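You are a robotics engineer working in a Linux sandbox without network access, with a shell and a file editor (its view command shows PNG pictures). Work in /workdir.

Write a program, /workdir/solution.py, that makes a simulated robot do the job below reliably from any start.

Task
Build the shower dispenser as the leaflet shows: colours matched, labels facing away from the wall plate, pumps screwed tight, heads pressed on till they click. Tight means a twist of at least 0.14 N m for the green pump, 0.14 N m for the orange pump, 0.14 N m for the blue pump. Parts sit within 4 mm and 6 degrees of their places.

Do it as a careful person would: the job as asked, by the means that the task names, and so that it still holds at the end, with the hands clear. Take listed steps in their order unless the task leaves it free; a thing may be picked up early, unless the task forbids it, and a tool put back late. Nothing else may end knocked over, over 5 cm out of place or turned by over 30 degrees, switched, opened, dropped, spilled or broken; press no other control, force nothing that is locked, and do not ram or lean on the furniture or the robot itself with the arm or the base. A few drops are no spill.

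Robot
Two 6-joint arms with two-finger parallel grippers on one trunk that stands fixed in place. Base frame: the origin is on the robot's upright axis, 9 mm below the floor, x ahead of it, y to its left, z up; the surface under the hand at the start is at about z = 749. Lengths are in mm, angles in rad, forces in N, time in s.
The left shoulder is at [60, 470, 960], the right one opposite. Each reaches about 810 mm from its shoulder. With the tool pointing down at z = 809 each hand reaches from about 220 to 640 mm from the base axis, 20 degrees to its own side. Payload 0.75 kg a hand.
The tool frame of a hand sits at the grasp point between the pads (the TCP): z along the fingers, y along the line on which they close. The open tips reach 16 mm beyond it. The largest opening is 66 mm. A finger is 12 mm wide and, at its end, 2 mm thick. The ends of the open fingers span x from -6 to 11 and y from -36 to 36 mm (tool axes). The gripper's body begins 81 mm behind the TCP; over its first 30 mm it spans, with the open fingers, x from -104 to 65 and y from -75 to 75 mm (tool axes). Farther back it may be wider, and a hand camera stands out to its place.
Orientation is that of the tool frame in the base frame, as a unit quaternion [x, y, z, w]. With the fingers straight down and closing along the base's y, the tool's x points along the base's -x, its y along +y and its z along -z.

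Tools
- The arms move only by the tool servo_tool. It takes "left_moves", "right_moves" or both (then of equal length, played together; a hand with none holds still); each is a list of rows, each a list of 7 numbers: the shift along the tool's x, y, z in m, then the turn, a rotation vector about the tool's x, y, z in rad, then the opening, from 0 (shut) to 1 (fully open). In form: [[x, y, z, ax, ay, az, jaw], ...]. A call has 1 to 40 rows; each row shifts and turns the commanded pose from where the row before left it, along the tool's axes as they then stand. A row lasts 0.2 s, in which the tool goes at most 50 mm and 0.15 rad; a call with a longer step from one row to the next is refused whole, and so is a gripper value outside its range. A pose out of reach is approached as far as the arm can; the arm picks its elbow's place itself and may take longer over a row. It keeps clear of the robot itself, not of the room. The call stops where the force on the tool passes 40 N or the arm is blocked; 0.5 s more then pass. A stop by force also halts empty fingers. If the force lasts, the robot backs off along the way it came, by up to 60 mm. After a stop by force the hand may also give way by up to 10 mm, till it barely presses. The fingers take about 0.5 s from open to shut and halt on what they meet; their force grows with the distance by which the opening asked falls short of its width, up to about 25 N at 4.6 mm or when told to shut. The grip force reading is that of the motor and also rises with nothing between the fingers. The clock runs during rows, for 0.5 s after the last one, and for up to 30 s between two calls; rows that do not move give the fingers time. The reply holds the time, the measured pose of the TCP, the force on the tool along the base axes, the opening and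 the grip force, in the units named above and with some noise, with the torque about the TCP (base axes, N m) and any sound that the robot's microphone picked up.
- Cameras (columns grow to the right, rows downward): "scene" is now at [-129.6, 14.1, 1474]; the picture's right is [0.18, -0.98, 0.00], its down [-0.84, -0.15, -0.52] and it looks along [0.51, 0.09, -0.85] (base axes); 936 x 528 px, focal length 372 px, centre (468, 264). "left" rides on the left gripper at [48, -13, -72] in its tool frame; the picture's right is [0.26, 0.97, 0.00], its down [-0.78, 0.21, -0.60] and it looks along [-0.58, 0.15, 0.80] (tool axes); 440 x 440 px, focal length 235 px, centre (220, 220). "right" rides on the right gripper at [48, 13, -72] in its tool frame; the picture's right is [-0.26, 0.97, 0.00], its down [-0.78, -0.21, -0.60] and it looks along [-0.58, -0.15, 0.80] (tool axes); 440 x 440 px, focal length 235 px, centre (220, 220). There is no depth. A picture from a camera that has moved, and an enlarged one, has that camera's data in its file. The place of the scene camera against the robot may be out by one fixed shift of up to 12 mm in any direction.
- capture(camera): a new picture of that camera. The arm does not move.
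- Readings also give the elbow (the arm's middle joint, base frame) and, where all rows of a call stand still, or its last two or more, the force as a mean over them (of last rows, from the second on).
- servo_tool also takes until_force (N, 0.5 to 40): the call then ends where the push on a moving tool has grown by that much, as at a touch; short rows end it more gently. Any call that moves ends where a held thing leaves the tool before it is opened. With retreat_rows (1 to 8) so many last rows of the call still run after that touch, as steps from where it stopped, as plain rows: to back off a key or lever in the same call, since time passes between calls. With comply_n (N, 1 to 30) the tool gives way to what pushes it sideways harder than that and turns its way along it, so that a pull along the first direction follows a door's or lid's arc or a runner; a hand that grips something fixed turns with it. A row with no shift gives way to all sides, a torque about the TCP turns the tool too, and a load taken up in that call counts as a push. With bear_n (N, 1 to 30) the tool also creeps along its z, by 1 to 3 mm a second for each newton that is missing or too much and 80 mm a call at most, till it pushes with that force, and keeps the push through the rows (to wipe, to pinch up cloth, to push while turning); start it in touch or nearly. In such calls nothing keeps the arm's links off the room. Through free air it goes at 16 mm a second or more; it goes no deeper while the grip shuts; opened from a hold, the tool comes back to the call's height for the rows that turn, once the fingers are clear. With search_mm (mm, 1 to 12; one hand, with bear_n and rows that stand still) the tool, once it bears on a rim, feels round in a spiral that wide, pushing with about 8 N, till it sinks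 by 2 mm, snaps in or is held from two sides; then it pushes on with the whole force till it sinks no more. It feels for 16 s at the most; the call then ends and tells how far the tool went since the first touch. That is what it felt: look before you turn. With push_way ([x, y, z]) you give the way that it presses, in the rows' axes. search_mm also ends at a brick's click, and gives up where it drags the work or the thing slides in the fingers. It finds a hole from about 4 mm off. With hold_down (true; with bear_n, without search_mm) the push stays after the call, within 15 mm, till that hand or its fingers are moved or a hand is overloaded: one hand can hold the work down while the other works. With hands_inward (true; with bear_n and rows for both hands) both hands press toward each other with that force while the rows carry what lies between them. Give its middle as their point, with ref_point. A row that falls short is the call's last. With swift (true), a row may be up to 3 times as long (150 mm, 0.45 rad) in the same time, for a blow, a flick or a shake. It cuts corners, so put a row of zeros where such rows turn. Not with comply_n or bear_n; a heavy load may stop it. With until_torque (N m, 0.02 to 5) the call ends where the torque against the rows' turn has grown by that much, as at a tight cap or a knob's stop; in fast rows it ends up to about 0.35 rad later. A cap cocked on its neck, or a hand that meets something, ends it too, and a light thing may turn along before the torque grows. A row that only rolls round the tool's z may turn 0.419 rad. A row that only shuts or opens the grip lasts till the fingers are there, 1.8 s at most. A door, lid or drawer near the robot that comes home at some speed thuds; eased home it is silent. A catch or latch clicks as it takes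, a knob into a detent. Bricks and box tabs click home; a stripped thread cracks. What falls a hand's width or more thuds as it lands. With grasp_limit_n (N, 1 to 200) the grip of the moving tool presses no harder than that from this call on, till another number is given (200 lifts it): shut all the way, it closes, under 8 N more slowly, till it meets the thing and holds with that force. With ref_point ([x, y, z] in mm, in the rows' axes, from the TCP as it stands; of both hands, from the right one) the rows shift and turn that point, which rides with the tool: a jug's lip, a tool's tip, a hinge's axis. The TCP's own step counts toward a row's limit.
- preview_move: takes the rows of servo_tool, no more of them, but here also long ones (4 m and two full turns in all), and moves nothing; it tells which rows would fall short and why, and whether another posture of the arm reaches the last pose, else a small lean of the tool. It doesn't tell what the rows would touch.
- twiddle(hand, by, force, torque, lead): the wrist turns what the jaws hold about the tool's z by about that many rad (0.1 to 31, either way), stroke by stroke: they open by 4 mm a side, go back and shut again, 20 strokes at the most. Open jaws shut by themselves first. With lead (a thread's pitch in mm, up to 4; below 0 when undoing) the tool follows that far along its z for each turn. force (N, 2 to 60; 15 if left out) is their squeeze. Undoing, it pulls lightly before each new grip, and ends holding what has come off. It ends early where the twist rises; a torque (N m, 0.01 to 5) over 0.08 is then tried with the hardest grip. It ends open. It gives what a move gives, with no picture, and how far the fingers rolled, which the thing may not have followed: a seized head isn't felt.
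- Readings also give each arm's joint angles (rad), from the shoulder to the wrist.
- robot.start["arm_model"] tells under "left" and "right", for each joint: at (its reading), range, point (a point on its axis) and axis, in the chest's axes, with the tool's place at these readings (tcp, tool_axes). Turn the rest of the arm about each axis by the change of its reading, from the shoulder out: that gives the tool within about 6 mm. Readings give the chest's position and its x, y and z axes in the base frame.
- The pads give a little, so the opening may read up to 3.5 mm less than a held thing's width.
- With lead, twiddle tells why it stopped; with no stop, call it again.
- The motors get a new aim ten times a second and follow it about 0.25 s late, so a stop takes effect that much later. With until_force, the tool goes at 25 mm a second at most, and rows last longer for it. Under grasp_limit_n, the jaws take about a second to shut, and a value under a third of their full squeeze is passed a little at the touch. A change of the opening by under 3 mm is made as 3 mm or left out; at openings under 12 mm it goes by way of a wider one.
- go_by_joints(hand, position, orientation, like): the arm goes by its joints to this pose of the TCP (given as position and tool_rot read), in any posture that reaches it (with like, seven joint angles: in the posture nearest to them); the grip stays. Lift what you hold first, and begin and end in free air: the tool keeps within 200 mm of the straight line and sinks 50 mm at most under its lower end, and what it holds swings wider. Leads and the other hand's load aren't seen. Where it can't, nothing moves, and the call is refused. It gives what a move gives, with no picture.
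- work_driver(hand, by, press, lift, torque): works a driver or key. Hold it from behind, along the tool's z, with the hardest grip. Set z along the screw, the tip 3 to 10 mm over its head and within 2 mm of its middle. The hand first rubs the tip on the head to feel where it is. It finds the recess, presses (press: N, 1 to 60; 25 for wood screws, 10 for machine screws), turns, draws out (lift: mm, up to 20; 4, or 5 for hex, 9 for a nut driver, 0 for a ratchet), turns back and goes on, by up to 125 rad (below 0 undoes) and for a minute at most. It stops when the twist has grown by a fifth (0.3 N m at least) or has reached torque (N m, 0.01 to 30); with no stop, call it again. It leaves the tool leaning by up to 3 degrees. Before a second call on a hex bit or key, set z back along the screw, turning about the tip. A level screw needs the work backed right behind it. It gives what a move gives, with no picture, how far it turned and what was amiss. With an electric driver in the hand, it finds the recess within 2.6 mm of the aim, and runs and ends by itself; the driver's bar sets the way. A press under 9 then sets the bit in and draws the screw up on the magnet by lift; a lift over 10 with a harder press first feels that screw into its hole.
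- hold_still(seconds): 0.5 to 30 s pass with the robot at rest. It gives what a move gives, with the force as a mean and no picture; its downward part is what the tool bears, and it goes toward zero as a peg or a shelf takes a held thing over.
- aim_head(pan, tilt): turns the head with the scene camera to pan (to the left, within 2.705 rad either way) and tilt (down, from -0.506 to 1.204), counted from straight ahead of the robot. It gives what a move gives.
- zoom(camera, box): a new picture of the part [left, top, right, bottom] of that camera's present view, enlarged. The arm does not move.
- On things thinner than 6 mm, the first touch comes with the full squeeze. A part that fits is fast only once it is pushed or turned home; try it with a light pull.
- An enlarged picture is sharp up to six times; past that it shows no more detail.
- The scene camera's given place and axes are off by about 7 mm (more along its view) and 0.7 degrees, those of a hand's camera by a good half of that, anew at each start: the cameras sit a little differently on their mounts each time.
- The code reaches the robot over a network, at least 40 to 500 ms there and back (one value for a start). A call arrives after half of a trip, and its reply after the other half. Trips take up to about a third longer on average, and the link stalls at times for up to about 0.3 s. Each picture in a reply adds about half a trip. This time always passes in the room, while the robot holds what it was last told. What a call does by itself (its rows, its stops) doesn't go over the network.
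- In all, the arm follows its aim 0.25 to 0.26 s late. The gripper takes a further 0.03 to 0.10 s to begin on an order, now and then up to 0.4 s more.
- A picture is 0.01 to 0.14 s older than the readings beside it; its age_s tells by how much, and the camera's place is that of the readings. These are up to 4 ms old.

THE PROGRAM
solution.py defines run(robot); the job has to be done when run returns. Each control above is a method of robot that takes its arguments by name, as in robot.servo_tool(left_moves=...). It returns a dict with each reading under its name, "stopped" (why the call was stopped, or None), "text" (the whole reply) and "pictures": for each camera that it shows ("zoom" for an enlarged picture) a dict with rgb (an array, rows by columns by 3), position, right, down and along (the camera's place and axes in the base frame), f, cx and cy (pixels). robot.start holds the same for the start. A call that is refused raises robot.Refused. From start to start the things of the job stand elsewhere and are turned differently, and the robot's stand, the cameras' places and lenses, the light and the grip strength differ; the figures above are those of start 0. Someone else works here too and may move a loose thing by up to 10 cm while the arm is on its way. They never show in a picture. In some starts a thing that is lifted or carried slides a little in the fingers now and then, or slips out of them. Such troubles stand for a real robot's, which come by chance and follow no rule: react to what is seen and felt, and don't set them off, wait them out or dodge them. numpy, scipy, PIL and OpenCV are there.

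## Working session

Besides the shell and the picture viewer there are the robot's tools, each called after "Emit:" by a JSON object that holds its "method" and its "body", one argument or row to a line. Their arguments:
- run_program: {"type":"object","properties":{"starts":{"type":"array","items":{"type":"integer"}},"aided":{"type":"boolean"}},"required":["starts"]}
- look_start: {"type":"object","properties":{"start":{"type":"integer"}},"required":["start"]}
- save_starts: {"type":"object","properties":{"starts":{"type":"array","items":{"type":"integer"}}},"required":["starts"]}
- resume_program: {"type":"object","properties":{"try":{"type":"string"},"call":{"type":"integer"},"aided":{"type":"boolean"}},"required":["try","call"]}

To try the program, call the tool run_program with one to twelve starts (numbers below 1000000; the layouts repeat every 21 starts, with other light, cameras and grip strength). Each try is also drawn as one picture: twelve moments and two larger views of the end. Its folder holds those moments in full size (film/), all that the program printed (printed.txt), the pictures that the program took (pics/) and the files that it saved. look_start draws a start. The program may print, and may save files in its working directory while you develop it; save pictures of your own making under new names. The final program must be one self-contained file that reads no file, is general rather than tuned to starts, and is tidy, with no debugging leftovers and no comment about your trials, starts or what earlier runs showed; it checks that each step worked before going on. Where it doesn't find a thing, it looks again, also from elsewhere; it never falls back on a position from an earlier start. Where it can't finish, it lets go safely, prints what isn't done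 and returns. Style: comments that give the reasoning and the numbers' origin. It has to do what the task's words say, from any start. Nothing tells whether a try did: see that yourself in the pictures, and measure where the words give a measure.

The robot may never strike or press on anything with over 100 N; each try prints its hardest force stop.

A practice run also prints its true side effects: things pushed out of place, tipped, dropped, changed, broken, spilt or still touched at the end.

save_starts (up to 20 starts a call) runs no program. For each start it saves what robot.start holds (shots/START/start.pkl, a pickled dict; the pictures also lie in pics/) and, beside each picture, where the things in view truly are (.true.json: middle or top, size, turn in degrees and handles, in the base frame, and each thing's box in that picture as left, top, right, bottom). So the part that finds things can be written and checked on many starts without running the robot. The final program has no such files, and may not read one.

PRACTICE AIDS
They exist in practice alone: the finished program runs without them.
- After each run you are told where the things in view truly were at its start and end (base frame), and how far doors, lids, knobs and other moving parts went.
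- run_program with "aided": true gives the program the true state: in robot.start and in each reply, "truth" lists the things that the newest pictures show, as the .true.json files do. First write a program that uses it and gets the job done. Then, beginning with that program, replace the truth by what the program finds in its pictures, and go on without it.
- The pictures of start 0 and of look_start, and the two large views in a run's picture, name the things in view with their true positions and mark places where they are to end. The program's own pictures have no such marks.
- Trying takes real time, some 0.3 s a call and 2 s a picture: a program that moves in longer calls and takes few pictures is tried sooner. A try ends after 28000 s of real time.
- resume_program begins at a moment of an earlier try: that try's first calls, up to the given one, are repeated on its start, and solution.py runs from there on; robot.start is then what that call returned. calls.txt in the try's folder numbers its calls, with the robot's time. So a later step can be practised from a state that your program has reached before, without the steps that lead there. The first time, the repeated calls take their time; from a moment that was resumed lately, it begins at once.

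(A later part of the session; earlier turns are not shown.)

View /workdir/pics/ba_bracket.png

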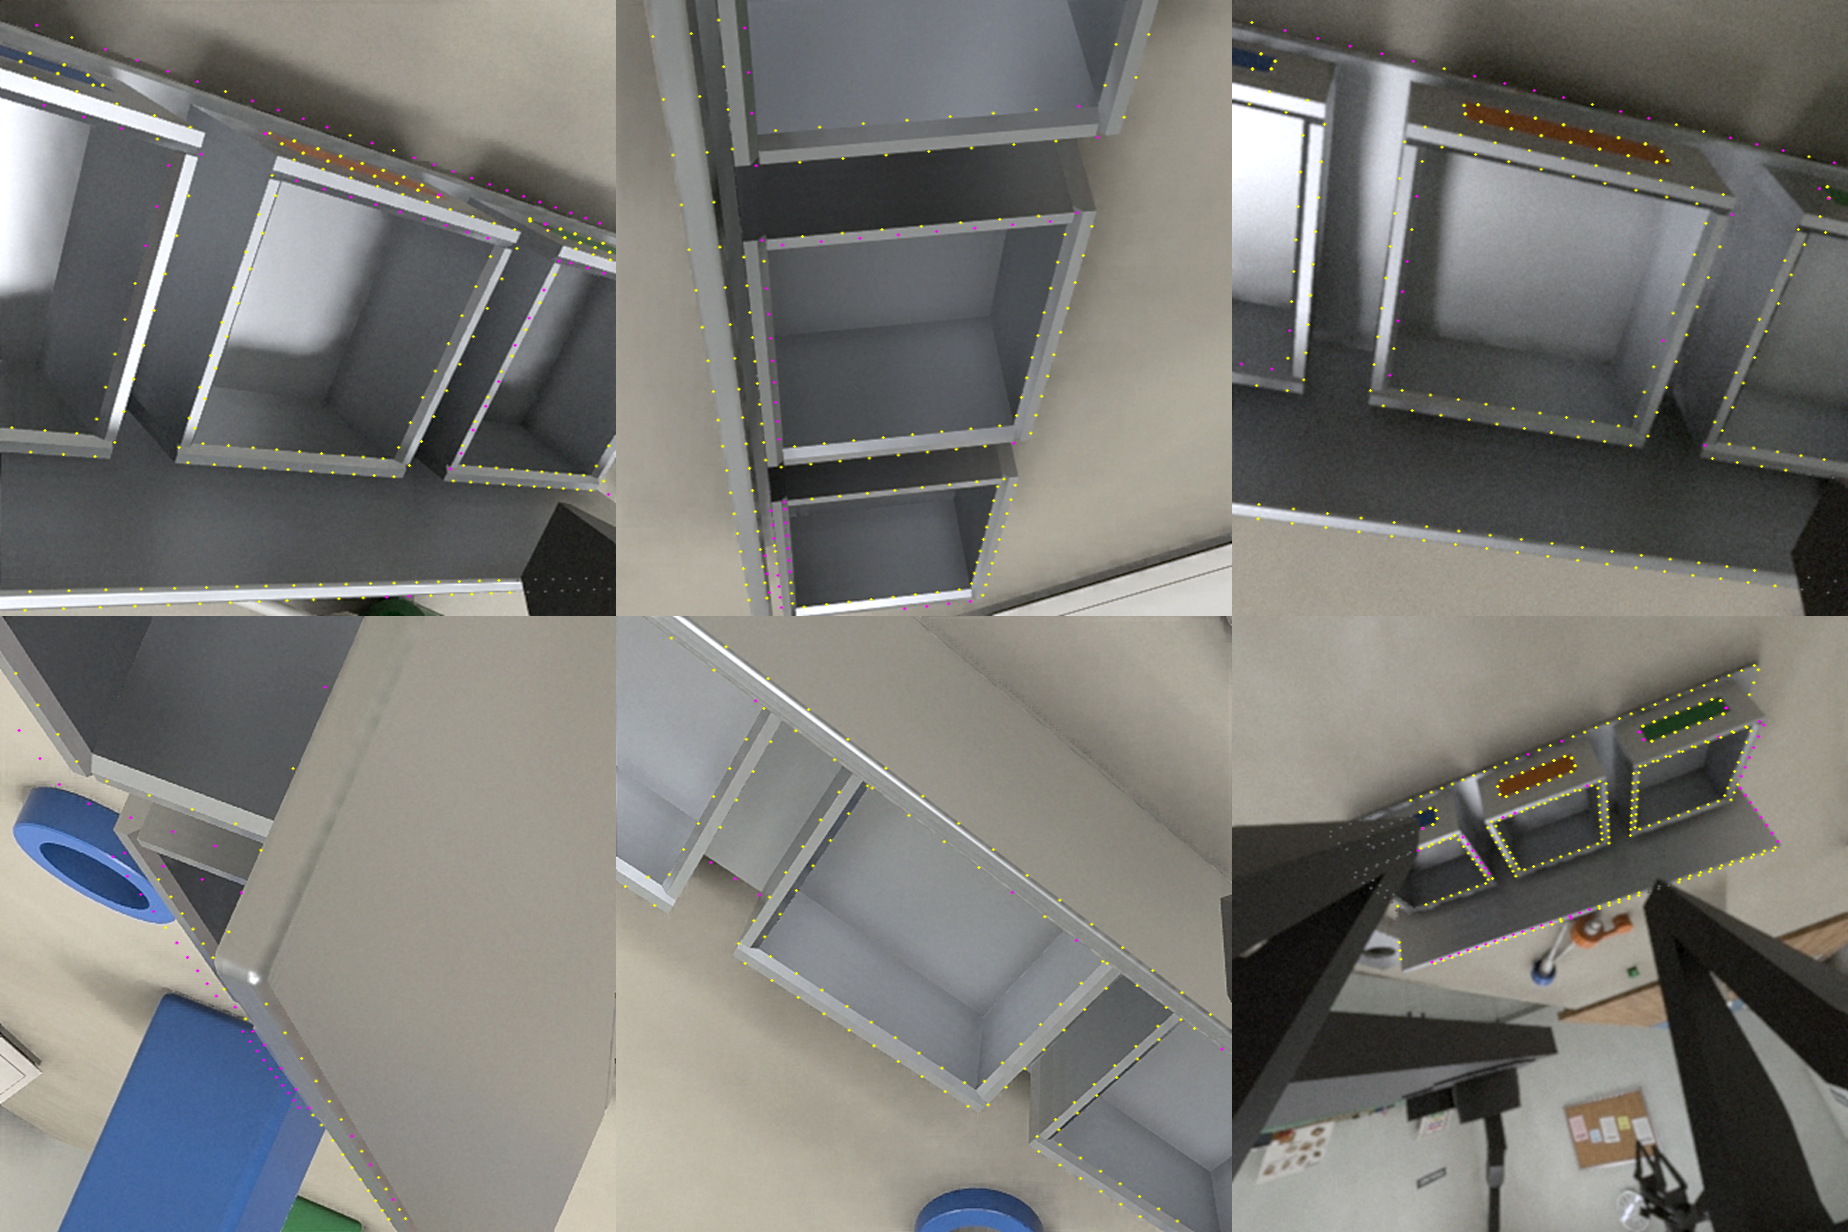

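```bash
cd /workdir && ls && wc -l src/*.py dev/*.py && cat src/00_head.py src/10_geometry.py src/20_shapes.py
```

```text
dev
layouts.py
pics
runs
shots
solution.py
src
start0
    16 src/00_head.py
    81 src/10_geometry.py
   230 src/20_shapes.py
   277 src/30_vision.py
    56 src/40_kinematics.py
   144 src/50_world.py
    55 src/55_parts.py
   264 src/60_sight.py
   125 src/65_arm.py
    77 src/70_room.py
   161 src/75_grasps.py
   214 src/80_handler.py
    46 src/90_job.py
    59 dev/ba.py
    88 dev/ba2.py
    10 dev/build.py
    11 dev/crop.py
     9 dev/e1.py
    88 dev/hook.py
    65 dev/kin0.py
    47 dev/lib.py
     9 dev/mont.py
    14 dev/show.py
    11 dev/t1.py
     8 dev/t10.py
    16 dev/t11.py
    17 dev/t2.py
    35 dev/t3.py
    19 dev/t4.py
    23 dev/t5.py
    18 dev/t6.py
    18 dev/t7.py
    14 dev/t8.py
    30 dev/t9.py
   175 dev/vis0.py
  2530 total
"""Builds the shower dispenser in the leaflet's order: bottles, neck plate, collars, pumps, heads.

The parts are located by fitting the outlines of simple solid models to the pictures. One Kalman
filter holds the poses of all parts together with the errors of the arms and cameras, so every
picture also calibrates the robot. A regrasp planner picks the arm and the grasp for each part, and
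every step is checked by sight before the next one begins.

Lengths are in mm, angles in rad, forces in N. A pose is a 4 x 4 matrix; a twist is a small change
of pose, as three shifts followed by a rotation vector.
"""
import itertools

import cv2
import numpy as np
from scipy.spatial.transform import Rotation


# ---------------------------------------------------------------------------------------------
# Geometry
# ---------------------------------------------------------------------------------------------

def pose(rotation, position):
    T = np.eye(4)
    T[:3, :3], T[:3, 3] = rotation, position
    return T


def shift(x=0.0, y=0.0, z=0.0):
    return pose(np.eye(3), (x, y, z))


def turn(axis, angle):
    """The pose that turns about the x, y or z axis."""
    i, j = {"x": (1, 2), "y": (2, 0), "z": (0, 1)}[axis]
    T = np.eye(4)
    T[i, i] = T[j, j] = np.cos(angle)
    T[j, i] = np.sin(angle)
    T[i, j] = -T[j, i]
    return T


def inverse(T):
    return pose(T[:3, :3].T, -T[:3, :3].T @ T[:3, 3])


def carry(T, points):
    return np.asarray(points) @ T[:3, :3].T + T[:3, 3]


def unit(v):
    return v / np.maximum(np.linalg.norm(v, axis=-1, keepdims=True), 1e-12)


def from_twist(v):
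    return pose(cv2.Rodrigues(np.array(v[3:], float))[0], v[:3])


def to_twist(T):
    return np.r_[T[:3, 3], Rotation.from_matrix(T[:3, :3]).as_rotvec()]


def adjoint(T):
    """The matrix that takes a twist in T's own frame to the frame in which T is given."""
    A = np.zeros((6, 6))
    A[:3, :3] = A[3:, 3:] = T[:3, :3]
    A[:3, 3:] = np.cross(T[:3, 3], T[:3, :3].T).T
    return A


def upright_axes(T):
    """The matrix that takes a twist along the outer frame's axes, about T's origin, into T's frame."""
    return adjoint(pose(T[:3, :3].T, (0, 0, 0)))


def spread(T, sigma):
    """Covariance, in T's frame, of independent errors along and about the outer frame's axes."""
    A = upright_axes(T) * sigma
    return A @ A.T


def heading(T):
    """The turn about z that comes nearest to T's rotation."""
    return np.arctan2(T[1, 0] - T[0, 1], T[0, 0] + T[1, 1])


def lean(T):
    """Angle between T's z axis and the outer one."""
    return np.arccos(np.clip(T[2, 2], -1, 1))


def full_circle(count):
    return np.arange(count) * 2 * np.pi / count


def grid(*axes):
    return np.stack(np.meshgrid(*axes, indexing="ij"), -1).reshape(-1, len(axes))


# ---------------------------------------------------------------------------------------------
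# Solid models. All sizes were measured by fitting these models to close-up pictures.
# ---------------------------------------------------------------------------------------------

# Upright metal faces mirror the table and look unlike level ones, so they count as a material.
TABLE, GREEN, ORANGE, BLUE, WHITE, METAL, METAL_SIDE, BLACK = range(8)
COLOURS = {GREEN: "green", ORANGE: "orange", BLUE: "blue"}
STATION = {GREEN: -75.0, ORANGE: 0.0, BLUE: 75.0}  # x of each pocket, as the bracket's tags show
FLOOR, RIM = 3.0, 33.0                             # heights in the bracket
SHOULDER, MOUTH = 115.0, 145.0                     # heights on a bottle
PLATE_UNDERSIDE, PLATE_TOP = 12.0, 16.0
COLLAR_TOP = 9.0
TUBE_END, CAP_TOP, NUT_TOP, STEM_TOP = -111.5, 20.0, 30.5, 39.5  # from the lower rim of a pump's cap
HEAD_TOP = 18.0
FULL_OPENING = 66.0
TIP_REACH, TIP_SIDE = 16.0, 2.5                    # the middle of the fingertips, along the tool's z and x
FAR = 1e5

# A box is cut by three pairs of planes, and its rounded edges by six slanted pairs more.
SLABS = unit(np.array([[1, 0, 0], [0, 1, 0], [0, 0, 1], [1, 1, 0], [1, -1, 0],
                       [1, 0, 1], [1, 0, -1], [0, 1, 1], [0, 1, -1]], float))


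class Shape:
    """Boxes and upright drums, with sample points on the lines that can show as edges.

    A sample is a point, a tangent and a radius. With a radius it stands for the outline of a
    rounded surface, which lies that far beside the point, square to the line of sight.
    """

    def __init__(self, spacing):
        self.spacing, self.solids, self.samples, self.slabs = spacing, [], [], SLABS[:3]

    def _add_samples(self, points, tangents, radius):
        for side in (radius, -radius) if radius else (0,):
            self.samples.append(np.c_[points, tangents, np.full(len(points), side)])

    def line(self, a, b, radius=0):
        a, b = np.array(a, float), np.array(b, float)
        count = int(np.linalg.norm(b - a) / self.spacing + 0.437)
        points = a + (np.arange(count)[:, None] + 0.5) / max(count, 1) * (b - a)
        self._add_samples(points, np.tile(unit(b - a), (count, 1)), radius)

    def rectangle(self, x0, y0, x1, y1, z):
        corners = [(x0, y0, z), (x1, y0, z), (x1, y1, z), (x0, y1, z)]
        for k in range(4):
            self.line(corners[k - 1], corners[k])

    def circle(self, x, z, size, radius=0):
        a = full_circle(max(12, int(2 * np.pi * size / min(self.spacing, 3.5))))
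        self._add_samples(np.c_[x + size * np.cos(a), size * np.sin(a), z + 0 * a],
                          np.c_[-np.sin(a), np.cos(a), 0 * a], radius)

    def box(self, low, high, material, rounding=0, hole=(0, 0), edges=True):
        """A box; hole is the x and the radius of an upright hole through it."""
        middle = (np.array(low) + high) / 2
        half = high - middle - rounding
        reach = abs(SLABS) @ half + rounding
        if rounding:
            self.slabs = SLABS
        else:
            reach[3:] += 1
        self.solids.append((SLABS @ middle - reach, SLABS @ middle + reach, FAR, *hole, material))
        if edges:
            for k, u, v in itertools.product(range(3), (-1, 1), (-1, 1)):
                self.line(middle + half * np.roll([-1, u, v], k), middle + half * np.roll([1, u, v], k), rounding)
        if hole[1]:
            self.circle(hole[0], high[2], hole[1])

    def drum(self, size, z0, z1, material, bore=0, rounding=0, rims=(True, True)):
        """A cylinder about the z axis; rims tells whether its lower and upper edge are sharp."""
        high = np.r_[size + 0.1, size + 0.1, z1, [FAR] * 6]
        low = np.r_[-high[:2], z0, -high[3:]]
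        self.solids.append((low, high, size, 0, bore, material))
        self.line((0, 0, z0 + rounding), (0, 0, z1 - rounding), size)
        for z, inward in itertools.compress(((z0, 1), (z1, -1)), rims):
            self.circle(0, z + inward * rounding, size - rounding, rounding)
            if bore:
                self.circle(0, z, bore)

    def finish(self):
        low, high, self.size, self.hole_x, self.hole_size, self.material = map(np.array, zip(*self.solids))
        self.low, self.high = low[:, :len(self.slabs)], high[:, :len(self.slabs)]
        samples = np.vstack(self.samples)
        self.points, self.tangents, self.radii = samples[:, :3], samples[:, 3:6], samples[:, 6]
        self.corners = grid(*zip(low[:, :3].min(0), high[:, :3].max(0)))
        self.middle = self.corners.mean(0)
        self.reach = np.linalg.norm(self.corners[0] - self.middle)
        cloud = np.vstack([self._skin(*solid) for solid in zip(low[:, :3], high[:, :3], self.size)])
        self.skin = cloud[np.unique(np.round(cloud / 3), axis=0, return_index=True)[1]]
        return self

    @staticmethod
    def _skin(low, high, size):
        """Points at most 16 mm apart on one solid, for testing a carried part against obstacles."""
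        axes = [np.linspace(a, b, int((b - a) / 16) + 2) for a, b in zip(low, high)]
        if size < FAR:
            a, z = grid(full_circle(8), axes[2]).T
            return np.c_[size * np.cos(a), size * np.sin(a), z]
        points = grid(*axes)
        return points[((points == low) | (points == high)).any(1)]

    def cast(self, origin, rays):
        """Distance, material and face number of what each ray meets first (distance FAR: nothing)."""
        slope = (rays @ self.slabs.T).T[:, None, :]
        slope = 1 / np.where(abs(slope) < 1e-9, 1e-9, slope)
        a = (self.low - self.slabs @ origin).T[:, :, None] * slope
        b = (self.high - self.slabs @ origin).T[:, :, None] * slope
        near = np.minimum(a, b)
        face, enter, leave = near.argmax(0), near.max(0), np.maximum(a, b).min(0)
        flat = rays[:, 0] ** 2 + rays[:, 1] ** 2 + 1e-12

        def through_cylinder(x, size):
            half = (origin[0] - x)[:, None] * rays[:, 0] + origin[1] * rays[:, 1]
            root = half ** 2 - flat * ((origin[0] - x) ** 2 + origin[1] ** 2 - size ** 2)[:, None]
            root = np.sign(root) * np.sqrt(abs(root))
            return (-half - root) / flat, (-half + root) / flat

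        if self.size.min() < FAR:
            first, last = through_cylinder(0 * self.size, self.size)
            face[first > enter] = len(SLABS)
            enter, leave = np.maximum(enter, first), np.minimum(leave, last)
        if self.hole_size.any():
            first, last = through_cylinder(self.hole_x, self.hole_size)
            in_hole = (first < enter) & (enter < last)
            face[in_hole] = len(SLABS) + 1
            enter = np.where(in_hole, last, enter)
        enter[(enter >= leave) | (enter < 0)] = FAR
        solid, ray = enter.argmin(0), np.arange(len(rays))
        material, face = self.material[solid], face[solid, ray]
        return enter[solid, ray], np.where((material == METAL) & (face != 2), METAL_SIDE, material), face

    def distance(self, points):
        """Distance of each point from the shape, below zero inside; holes count as filled."""
        out = np.maximum(self.low[:, None, :3] - points, points - self.high[:, None, :3])
        drums = self.size < FAR
        out[drums, :, 0] = np.hypot(points[:, 0], points[:, 1]) - self.size[drums, None]
        out[drums, :, 1] = -FAR
        return (np.linalg.norm(np.maximum(out, 0), axis=2) + np.minimum(out.max(2), 0)).min(0)


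def bracket_shape():
    """The wall plate is on the +y side, so labels and spouts face -y in every part's own frame."""
    s = Shape(6)
    s.box((-118, -32, 0), (118, 29, FLOOR), METAL, edges=False)
    s.box((-118, 29, 0), (118, 32, 70), METAL, edges=False)
    s.line((-118, -32, FLOOR), (118, -32, FLOOR))
    s.rectangle(-118, 29, 118, 32, 70)
    for x in (-118, 118):
        s.line((x, -32, FLOOR), (x, 29, FLOOR))
        s.line((x, 29, FLOOR), (x, 29, 70))
    for colour, x in STATION.items():
        x0, x1, y0, y1 = x - 30.3, x + 30.3, -28.5, 26.5
        for a, b in (((x0, y0), (x1, y0 + 3)), ((x0, y1 - 3), (x1, y1)),
                     ((x0, y0), (x0 + 3, y1)), ((x1 - 3, y0), (x1, y1))):
            s.box((*a, FLOOR), (*b, RIM), METAL, edges=False)
        s.rectangle(x0, y0, x1, y1, RIM)
        s.box((x - 20, y0 - 0.1, 10.6), (x + 20, y0, 22.6), colour)
    return s.finish()


def bottle_shape(colour):
    s = Shape(5)
    s.box((-26, -23, 0), (26, 23, SHOULDER), colour, rounding=4)
    s.drum(12, SHOULDER, MOUTH, colour, bore=8.3, rims=(False, True))
    s.box((-22, -23.1, 39.5), (22, -23, 105.5), WHITE)
    return s.finish()


def plate_shape():
    s = Shape(6)
    for (x0, x1), x in zip(((-108, -37), (-37, 37), (37, 108)), STATION.values()):
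        s.box((x0, -27, PLATE_UNDERSIDE), (x1, 27, PLATE_TOP), METAL, hole=(x, 13.4), edges=False)
    for y in (-27, 24.5):
        s.box((-108, y, 0), (108, y + 2.5, PLATE_UNDERSIDE), METAL, edges=False)
    s.rectangle(-108, -27, 108, 27, PLATE_TOP)
    return s.finish()


def collar_shape(colour):
    s = Shape(3)
    s.drum(19, 0, COLLAR_TOP, colour, bore=12.7)
    return s.finish()


def pump_shape(colour):
    s = Shape(3)
    s.drum(17, 0, CAP_TOP, colour, rounding=1)
    s.drum(7, CAP_TOP, NUT_TOP, WHITE)
    s.drum(3.8, NUT_TOP, STEM_TOP, WHITE, rounding=0.7, rims=(False, True))
    s.drum(7, -18, 0, WHITE, rims=(False, False))
    s.drum(2.5, TUBE_END, -31, WHITE, rounding=1, rims=(False, False))
    return s.finish()


def head_shape(colour):
    s = Shape(2.5)
    s.drum(11, 0, HEAD_TOP, colour, rounding=1)
    s.box((-4, -34, 11.5), (4, -9, 17.5), colour, rounding=1.5)
    return s.finish()


def rack_shape():
    s = Shape(7)
    for (x0, x1), x in zip(((-91, -30), (-30, 30), (30, 91)), (-60, 0, 60)):
        s.box((x0, -25, 114), (x1, 25, 120), WHITE, hole=(x, 9), edges=False)
    for x, foot in ((-90, -112), (84, 90)):
        s.box((x, -25, 0), (x + 6, 25, 114), WHITE, edges=False)
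        s.box((foot, -12, 0), (foot + 22, 12, 6), WHITE, edges=False)
    s.rectangle(-91, -25, 91, 25, 120)
    return s.finish()


def block_shape(low, high, material):
    s = Shape(12)
    s.box(low, high, material)
    return s.finish()



def hand_balls(opening):
    """Balls (x, y, z, radius in the tool's frame) that cover the hand, with a margin that grows from the tips."""
    balls = [(x, y, -103, 31) for x in (-12, 12) for y in (-54, -18, 18, 54)]
    balls += [(54, -14, -80, 21), (54, 14, -80, 21), (-80, 0, -120, 39), (0, 0, -150, 40), (0, 0, -195, 42)]
    # A finger is a wedge, 12 x 2 at its tip and 62 x 24 at 64 mm behind it.
    for back, across, side in itertools.product((1, 5, 10, 16, 23, 31, 40, 51, 64), np.linspace(-1, 1, 4), (-1, 1)):
        radius = 0.85 + 0.2 * back
        balls.append((TIP_SIDE + across * (5 + 0.25 * back), side * (opening / 2 + radius), TIP_REACH - back, radius))
    return np.array(balls, float)
```

```bash
cd /workdir && cat src/30_vision.py src/40_kinematics.py
```

```text
# ---------------------------------------------------------------------------------------------
# Fitting a shape to a picture. Poses here are in the camera's frame: x right, y down, z along.
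# ---------------------------------------------------------------------------------------------

BRIGHT, GREY = 0, 4  # picture signals besides the three colours, which keep their own numbers
# How much bluer than the beige table each colourless material looks (log of blue over yellow).
# Shadows and glints hardly change this, which makes it the best sign of metal and white parts.
GREYNESS = np.array([0, 0, 0, 0, 0.07, 0.14, 0.03, 0])
EDGE_SLOPE = np.array([0.04, 0.035, 0.05, 0.05, 0.009])  # change per pixel that counts as half an edge
DICE = np.random.default_rng(0)


def meets_balls(rays, balls):
    along = np.maximum(rays @ balls[:, :3].T, 0)
    return ((balls[:, :3] ** 2).sum(1) - along ** 2 < balls[:, 3] ** 2).any(-1)


class Picture:
    """A picture in units of the table's colour, which takes out exposure and colour cast.

    fingers are balls, in the camera's frame, round what shows of the hand that carries the camera.
    """

    def __init__(self, balanced, focal, centre, fingers=None):
        self.focal, self.centre = focal, np.array(centre) - 0.5
        trace("raw", self, balanced, focal, centre, fingers)
        self.size = np.array(balanced.shape[1::-1])
        r, g, b = cv2.split(cv2.GaussianBlur(balanced, (0, 0), 0.8) + np.float32(0.04))
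        level = (r + g + b) / 3
        grey = np.clip(cv2.GaussianBlur(np.log(2 * b / (r + g)), (0, 0), 0.6), -0.1, 0.3)
        # Each colour's signal is about zero on that plastic, lit or shaded, and lower on everything else.
        self.signals = [np.log(level), 0.66 * g - (r + b) / 2, 0.42 * r - (g + b) / 2, 0.48 * b - (r + g) / 2, grey]
        self.label = np.full(level.shape, TABLE, np.uint8)
        self.label[grey > 0.04] = WHITE
        self.label[grey > 0.10] = METAL
        robot = (level < 0.33) | (grey > 0.05) if fingers is None else self._cover(fingers)
        self.label[robot & (level < 0.58)] = BLACK
        self.label[(g > 1.15 * r + 0.03) & (g > 1.04 * b + 0.01)] = GREEN
        self.label[(r > 1.2 * g + 0.04) & (g > 1.05 * b)] = ORANGE
        self.label[(b > 1.45 * r + 0.05) & (b > 1.2 * g + 0.02)] = BLUE
        self._responses = {}

    def _cover(self, balls):
        coarse = self.size // 4
        met = meets_balls(self.rays(grid(np.arange(coarse[1]), np.arange(coarse[0]))[:, ::-1] * 4 + 1.5), balls)
        return cv2.resize(met.reshape(coarse[::-1]).astype(np.uint8), self.size.tolist()) > 0

    def pixels(self, points):
        return points[..., :2] / np.maximum(points[..., 2:], 1) * self.focal + self.centre

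    def rays(self, pixels):
        return unit(np.c_[(pixels - self.centre) / self.focal, np.ones(len(pixels))])

    def label_at(self, pixels):
        """What each pixel shows; beyond the picture's rim it counts as hidden, like the robot's black."""
        whole = np.rint(pixels).astype(int)
        inside = np.clip(whole, 0, self.size - 1)
        return np.where((whole == inside).all(-1), self.label[inside[..., 1], inside[..., 0]], BLACK)

    def response(self, signal, octant):
        """How clearly (0 to 255) a signal steps up in one of eight directions, at every pixel."""
        if signal not in self._responses:
            gx, gy = (cv2.Sobel(self.signals[signal], cv2.CV_32F, k, 1 - k, scale=1 / 8) for k in (1, 0))
            scale = 255 / (gx * gx + gy * gy + np.float32(EDGE_SLOPE[signal] ** 2))
            near = np.ones((5, 5), np.uint8)
            if signal in COLOURS:
                own = (self.label == signal).astype(np.uint8)
                scale *= cv2.morphologyEx(own, cv2.MORPH_GRADIENT, near)
            else:
                scale *= cv2.erode((self.label != BLACK).astype(np.uint8), near)
            along = [gx * float(np.cos(a)) + gy * float(np.sin(a)) for a in full_circle(8)]
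            self._responses[signal] = [
                (np.maximum(along[k] ** 2 - along[k - 2] ** 2 / 2, 0) * scale
                 * ((along[k] > 0) | (signal == BRIGHT))).astype(np.uint8) for k in range(8)]
        return self._responses[signal][octant]


def cast_scene(items, rays):
    """Distance, material, face and item number that each ray meets among (shape, pose) items."""
    depth = np.full(len(rays), FAR)
    material, face, owner = np.full(len(rays), TABLE), np.full(len(rays), -1), np.full(len(rays), -1)
    for number, (shape, T) in enumerate(items):
        middle = carry(T, shape.middle)
        near = np.flatnonzero(middle @ middle - (rays @ middle) ** 2 < shape.reach ** 2)
        if len(near):
            d, m, f = shape.cast(inverse(T)[:3, 3], rays[near] @ T[:3, :3])
            first = d < depth[near]
            hit = near[first]
            depth[hit], material[hit], face[hit], owner[hit] = d[first], m[first], f[first], number
    return depth, material, face, owner


class Outline:
    """The edge samples of a shape that should show, with the step in the picture that each expects."""

    def __init__(self, picture, shape, T, others=()):
        self.picture = picture
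        points, tangents = carry(T, shape.points), shape.tangents @ T[:3, :3].T
        graze = np.clip(1 - (shape.radii / np.linalg.norm(points, axis=1)) ** 2, 0.01, 1)[:, None]
        points = points * graze + unit(np.cross(tangents, points)) * shape.radii[:, None] * np.sqrt(graze)
        pixels = picture.pixels(points)
        framed = (points[:, 2] > 20) & ((pixels > 3) & (pixels < picture.size - 4)).all(1)
        points, radii = points[framed], shape.radii[framed]
        normals = unit(np.cross(tangents[framed], points))

        # Rays to a sample and just to either side of it tell whether it is in view and parts two surfaces.
        # Two more, farther aside, tell whether the colours there are wide enough to be made out.
        pixel = points[:, 2:] / picture.focal
        gap = np.maximum(0.6, 0.8 * pixel)
        rays = unit(np.vstack([points + aside * normals for aside in (-gap, gap, 0, -2.6 * pixel, 2.6 * pixel)]))
        depth, material, face, owner = (a.reshape(5, -1) for a in cast_scene([(shape, T), *others], rays))
        colours = np.where(material <= BLUE, material, TABLE)
        slack = 6 * gap[:, 0] + abs(radii) / 2
        in_front, own = depth < np.linalg.norm(points, axis=1) - slack, owner[:2] == 0
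        in_view = own.any(0) & ~in_front[2] & (own | ~in_front[:2]).all(0) & (material != BLACK).all(0)
        in_view &= (colours[:2] == colours[3:]).all(0) | (pixel[:, 0] < 0.25)
        fold = (abs(depth[0] - depth[1]) > slack) | (owner[0] != owner[1]) | ((face[0] != face[1]) & (radii == 0))
        # The folds of sheet metal lie too close together to be told apart at less than a pixel a mm.
        keep = in_view & ((material[0] != material[1]) | (fold & ((material[0] <= WHITE) | (gap[:, 0] < 0.8))))

        points, material, own = points[keep], material[:2, keep], own[:, keep]
        self.pixels, self.normals = picture.pixels(points), unit(normals[keep, :2])
        self.scale = picture.focal / points[:, 2]  # pixels per mm
        self.outward, self.colours = 1.0 * own[0] - own[1], colours[:2, keep]
        a, b = material
        cases = [(a == b) | (material >= METAL).all(0), self.colours[1] > 0, self.colours[0] > 0]
        self.signal = np.select(cases, [BRIGHT, b, a], GREY)
        self.sign = np.select(cases, [1, 1, -1], np.sign(GREYNESS[b] - GREYNESS[a]))
        self.trust = np.select([cases[0], (material == METAL_SIDE).any(0), self.signal == GREY], [0.3, 0.4, 0.7], 1)
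        # How far each sample moves in the picture (u and v) with a twist of the shape.
        rows = np.concatenate([np.tile(np.eye(2), (len(points), 1, 1)), -(points[:, :2] / points[:, 2:])[..., None]], 2)
        rows = rows @ T[:3, :3] * self.scale[:, None, None]
        self.motion = np.concatenate([rows, np.cross(carry(inverse(T), points)[:, None], rows)], 2)

    def __len__(self):
        return len(self.pixels)

    def steps(self, reach):
        """Offsets along each sample's normal at which a fitting step lies, and how well it fits (0 to 1)."""
        offsets = np.arange(-reach - 3, reach + 4)
        line = self.pixels[:, None] + offsets[:, None] * self.normals[:, None]
        profile = np.zeros(line.shape[:2])
        for signal, aside in itertools.product(np.unique(self.signal), (-1.5, 0, 1.5)):
            own = self.signal == signal
            at = (line[own] + aside * (self.normals[own, None, ::-1] * (1, -1))).astype(np.float32)
            profile[own] += cv2.remap(self.picture.signals[signal], at, None, cv2.INTER_LINEAR) / 3
        slope = (profile[:, 3:-1] - profile[:, 1:-3]) / 2 * self.sign[:, None]
        slope = np.where((self.signal == BRIGHT)[:, None], abs(slope), slope)
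        before, here, after = slope[:, :-2], slope[:, 1:-1], slope[:, 2:]
        peak = (here >= before) & (here > after) & (here > 0)
        fine = np.where(peak, (after - before) / (2 * np.maximum(2 * here - before - after, 1e-9)), 0)
        label = self.picture.label_at(line)
        label = np.where((label == WHITE) | (label == METAL), TABLE, label)
        sides = (label[:, :-6] == self.colours[0][:, None]) & (label[:, 6:] == self.colours[1][:, None])
        # A step in colour is the smaller the deeper the shade.
        shade = np.exp(self.picture.signals[BRIGHT][tuple(self.pixels.astype(int).T[::-1])])
        half = EDGE_SLOPE[self.signal] * np.where(np.isin(self.signal, list(COLOURS)), np.clip(shade, 0.3, 1), 1)
        return offsets[3:-3] + fine, peak * sides * here ** 2 / (here ** 2 + half[:, None] ** 2)

    def uncovered(self):
        """Which samples have no black of the robot beside them."""
        beside = self.pixels + np.array([-3, 3])[:, None, None] * self.normals
        return (self.picture.label_at(beside) != BLACK).all(0)


class EdgeField:
    """Edge responses in a window of a picture, widened by a tolerance, for scoring many guesses at once."""

    def __init__(self, picture, low, high, tolerance):
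        self.picture, self.tolerance, self.maps = picture, max(1, int(round(tolerance))), {}
        self.low = np.clip(low, 0, picture.size - 3).astype(int)
        self.high = np.clip(high, self.low + 3, picture.size).astype(int)

    def _map(self, signal, octant):
        if (signal, octant) not in self.maps:
            window = self.picture.response(signal, octant)[self.low[1]:self.high[1], self.low[0]:self.high[0]]
            width = 2 * self.tolerance + 1
            wide = cv2.blur(cv2.dilate(window, np.ones((width, width), np.uint8)), (width, width))
            self.maps[signal, octant] = np.pad(wide, 1)
        return self.maps[signal, octant]

    def score(self, outline, displacements):
        """Summed response for each guess; displacements is guesses x (samples or 1) x 2, in pixels."""
        way = outline.normals * outline.sign[:, None]
        keys = outline.signal * 8 + np.rint(np.arctan2(way[:, 1], way[:, 0]) * 4 / np.pi).astype(int) % 8
        at = np.clip((displacements + (outline.pixels - self.low + 1.5)).astype(np.int32), 0, self.high - self.low + 1)
        total = np.zeros(len(at))
        for key in np.unique(keys):
            own = keys == key
            total += self._map(*divmod(key, 8))[at[:, own, 1], at[:, own, 0]] @ outline.trust[own]
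        return total / 255


class Fit:
    """The pose near a guess, within its covariance, at which a shape's outline meets the picture's edges.

    quality (0 to 1) is the share of the outline that was met, less any wrong colour inside it, and
    seen is the length of outline that could be judged. info and pull are the evidence in information
    form, for the twist from the guess.
    """

    def __init__(self, picture, shape, guess, covariance, others):
        self.picture, self.shape, self.guess, self.others = picture, shape, guess, others
        self.covariance = covariance + np.diag([1e-3] * 3 + [1e-7] * 3)
        self.twist, self.quality, self.seen = np.zeros(6), 0.0, 0.0
        if self._search() and self._refine():
            self.quality *= self._colour_agreement() ** 2

    @property
    def pose(self):
        return self.guess @ from_twist(self.twist)

    @property
    def surprise(self):
        """The squared distance from the guess, in standard deviations."""
        return self.twist @ np.linalg.solve(self.covariance, self.twist)

    def _outline(self):
        outline = Outline(self.picture, self.shape, self.pose, self.others)
        return outline if len(outline) >= 10 else None

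    def _search(self):
        """Draws guesses from an ever narrower cloud until the edges are within a pixel or two."""
        root, inverse_covariance = np.linalg.cholesky(self.covariance) * 1.3, np.linalg.inv(self.covariance)
        while outline := self._outline():
            blur = np.sqrt(((outline.motion @ root) ** 2).sum(2).mean())
            if blur < max(1.5, 0.4 * outline.scale.mean()):
                return True
            changes = np.vstack([np.zeros(6), DICE.normal(size=(700, 6)) @ root.T])
            field = EdgeField(self.picture, outline.pixels.min(0) - 4 * blur, outline.pixels.max(0) + 4 * blur,
                              min(0.35 * blur, 5 * outline.scale.mean()))
            score = field.score(outline, np.tensordot(changes, outline.motion, (1, 2))) / outline.trust.sum()
            twists = self.twist + changes
            self.twist = twists[np.argmax(score - 0.002 * (twists @ inverse_covariance * twists).sum(1))]
            root = root * 0.45
        return False

    def _refine(self):
        """Least squares on the nearest fitting steps, with a narrowing tolerance against false ones."""
        prior = np.linalg.inv(self.covariance)
        for widths in ((5, 4, 3), (2.5, 2, 1.5), (1.3, 1.2, 1.2)):
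            outline = self._outline()
            if not outline:
                return False
            noise = np.hypot(0.45, 0.15 * outline.scale)  # half a pixel, and the models' own 0.15 mm
            offsets, strength = outline.steps(int(2 * widths[0] * noise.mean()) + 1)
            rows = (outline.normals[..., None] * outline.motion).sum(1) / noise[:, None]
            offsets, change = offsets / noise[:, None], np.zeros(6)
            for width in widths:
                match = strength * np.exp(-((offsets - (rows @ change)[:, None]) / width) ** 2 / 2)
                target = (match * offsets).sum(1) / (match.sum(1) + 1e-9)
                weight = outline.trust * match.sum(1) / (match.sum(1) + 0.1)
                # Neighbouring samples err together, so a whole outline counts as 25 measurements at most,
                # and blur may swell or shrink it all round, by half the noise, which tells nothing of the pose.
                share = weight / (1 + weight.sum() / 25)
                swell = share * outline.outward
                weighted = rows.T * share - np.outer(swell @ rows, swell) / (swell @ outline.outward + 4)
                self.info = weighted @ rows
                self.pull = weighted @ target + self.info @ self.twist
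                change = np.linalg.solve(self.info + prior, self.pull) - self.twist
            self.twist = self.twist + change
        judged = outline.uncovered() | (weight > 0.5 * outline.trust)
        self.seen = outline.trust[judged].sum() * min(self.shape.spacing, 4)
        self.quality = weight[judged].sum() / (outline.trust[judged].sum() + 1)
        return True

    def _colour_agreement(self):
        """Share of the shape's area that shows the colour it should; this tells which way a label faces."""
        corners = np.clip(self.picture.pixels(carry(self.pose, self.shape.corners)), 0, self.picture.size - 1)
        pixels = grid(*np.linspace(corners.min(0), corners.max(0), 28).T)
        _, material, _, owner = cast_scene([(self.shape, self.pose), *self.others], self.picture.rays(pixels))
        label = self.picture.label_at(pixels + grid((-1, 1), (-1, 1))[:, None])
        judged = (owner == 0) & (label != BLACK).all(0) & (material != METAL_SIDE)
        agree = np.where(material <= BLUE, label == material, ~np.isin(label, list(COLOURS))).any(0)
        return (agree[judged].sum() + 2) / (judged.sum() + 3)


# ---------------------------------------------------------------------------------------------
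# Arm kinematics. Link lengths and joint ranges are those of robot.start["arm_model"], whose third
# joint is a dummy; the six others are waist, shoulder, elbow, forearm roll, wrist pitch and roll.
# ---------------------------------------------------------------------------------------------

UPPER_ARM, UPPER_ARM_KINK, FOREARM, HAND = 305.85, 0.19596, 300.0, 199.8
# The ranges keep a margin, and keep the elbow and the wrist bent, away from their singular postures.
JOINT_LOW = np.array([-1.3, -1.1, 0.42, -2.8, 0.25, -2.92])
JOINT_HIGH = np.array([1.6, 1.17, 2.9, 2.8, 2.12, 2.92])


def chain(side, q):
    """Points and axes of the six joints, and the tool's pose, by the nominal model (side: right 1, left -1)."""
    waist = shift(60, -470 * side, 960) @ turn("z", side * q[0])
    elbow = waist @ turn("y", q[1] + UPPER_ARM_KINK) @ shift(z=UPPER_ARM) @ turn("y", q[2] - UPPER_ARM_KINK)
    wrist = elbow @ shift(z=FOREARM) @ turn("z", side * q[3])
    tool = wrist @ turn("y", q[4]) @ turn("z", side * q[5]) @ shift(z=HAND)
    points = np.array([T[:3, 3] for T in (waist, waist, elbow, wrist, wrist, wrist)])
    axes = np.array([side * waist[:3, 2], waist[:3, 1], waist[:3, 1],
                     side * wrist[:3, 2], wrist[:3, 1], side * tool[:3, 2]])
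    return points, axes, tool


def joints_for(side, tools):
    """Joint angles for tool poses (one or an array) by the nominal model; out of reach, the elbow is straight."""
    wrist = tools[..., :3, 3] - HAND * tools[..., :3, 2] - (60, -470 * side, 960)
    span = np.linalg.norm(wrist, axis=-1)
    waist = np.arctan2(wrist[..., 1], wrist[..., 0])
    lift = np.arccos(np.clip((UPPER_ARM ** 2 + span ** 2 - FOREARM ** 2) / (2 * UPPER_ARM * span), -1, 1))
    bend = np.arccos(np.clip((span ** 2 - UPPER_ARM ** 2 - FOREARM ** 2) / (2 * UPPER_ARM * FOREARM), -1, 1))
    shoulder = np.arccos(wrist[..., 2] / span) - lift
    cw, sw, cp, sp = (f(a)[..., None] for a in (waist, shoulder + bend) for f in (np.cos, np.sin))
    outward = cw * tools[..., 0, :3] + sw * tools[..., 1, :3]
    x = cp * outward - sp * tools[..., 2, :3]
    y = cw * tools[..., 1, :3] - sw * tools[..., 0, :3]
    z = sp * outward + cp * tools[..., 2, :3]
    return np.stack([side * waist, shoulder - UPPER_ARM_KINK, bend + UPPER_ARM_KINK,
                     side * np.arctan2(y[..., 2], x[..., 2]), np.arccos(np.clip(z[..., 2], -1, 1)),
                     side * np.arctan2(z[..., 1], -z[..., 0])], -1)


def within_range(q):
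    return ((q > JOINT_LOW) & (q < JOINT_HIGH)).all(-1)


def weight_torques(side, q):
    """Torque (N m) of the arm's own weight on each joint, taking 0.8 kg for each of its three links."""
    points, axes, tool = chain(side, q)
    middles = ((points[1] + points[2]) / 2, (points[2] + points[3]) / 2, carry(tool, (-10, 0, -110)))
    torques = np.zeros(6)
    for middle, joints in zip(middles, (2, 3, 6)):
        arm = (middle - points) / 1000
        torques[:joints] += 7.8 * (arm[:, 0] * axes[:, 1] - arm[:, 1] * axes[:, 0])[:joints]
    return torques
```

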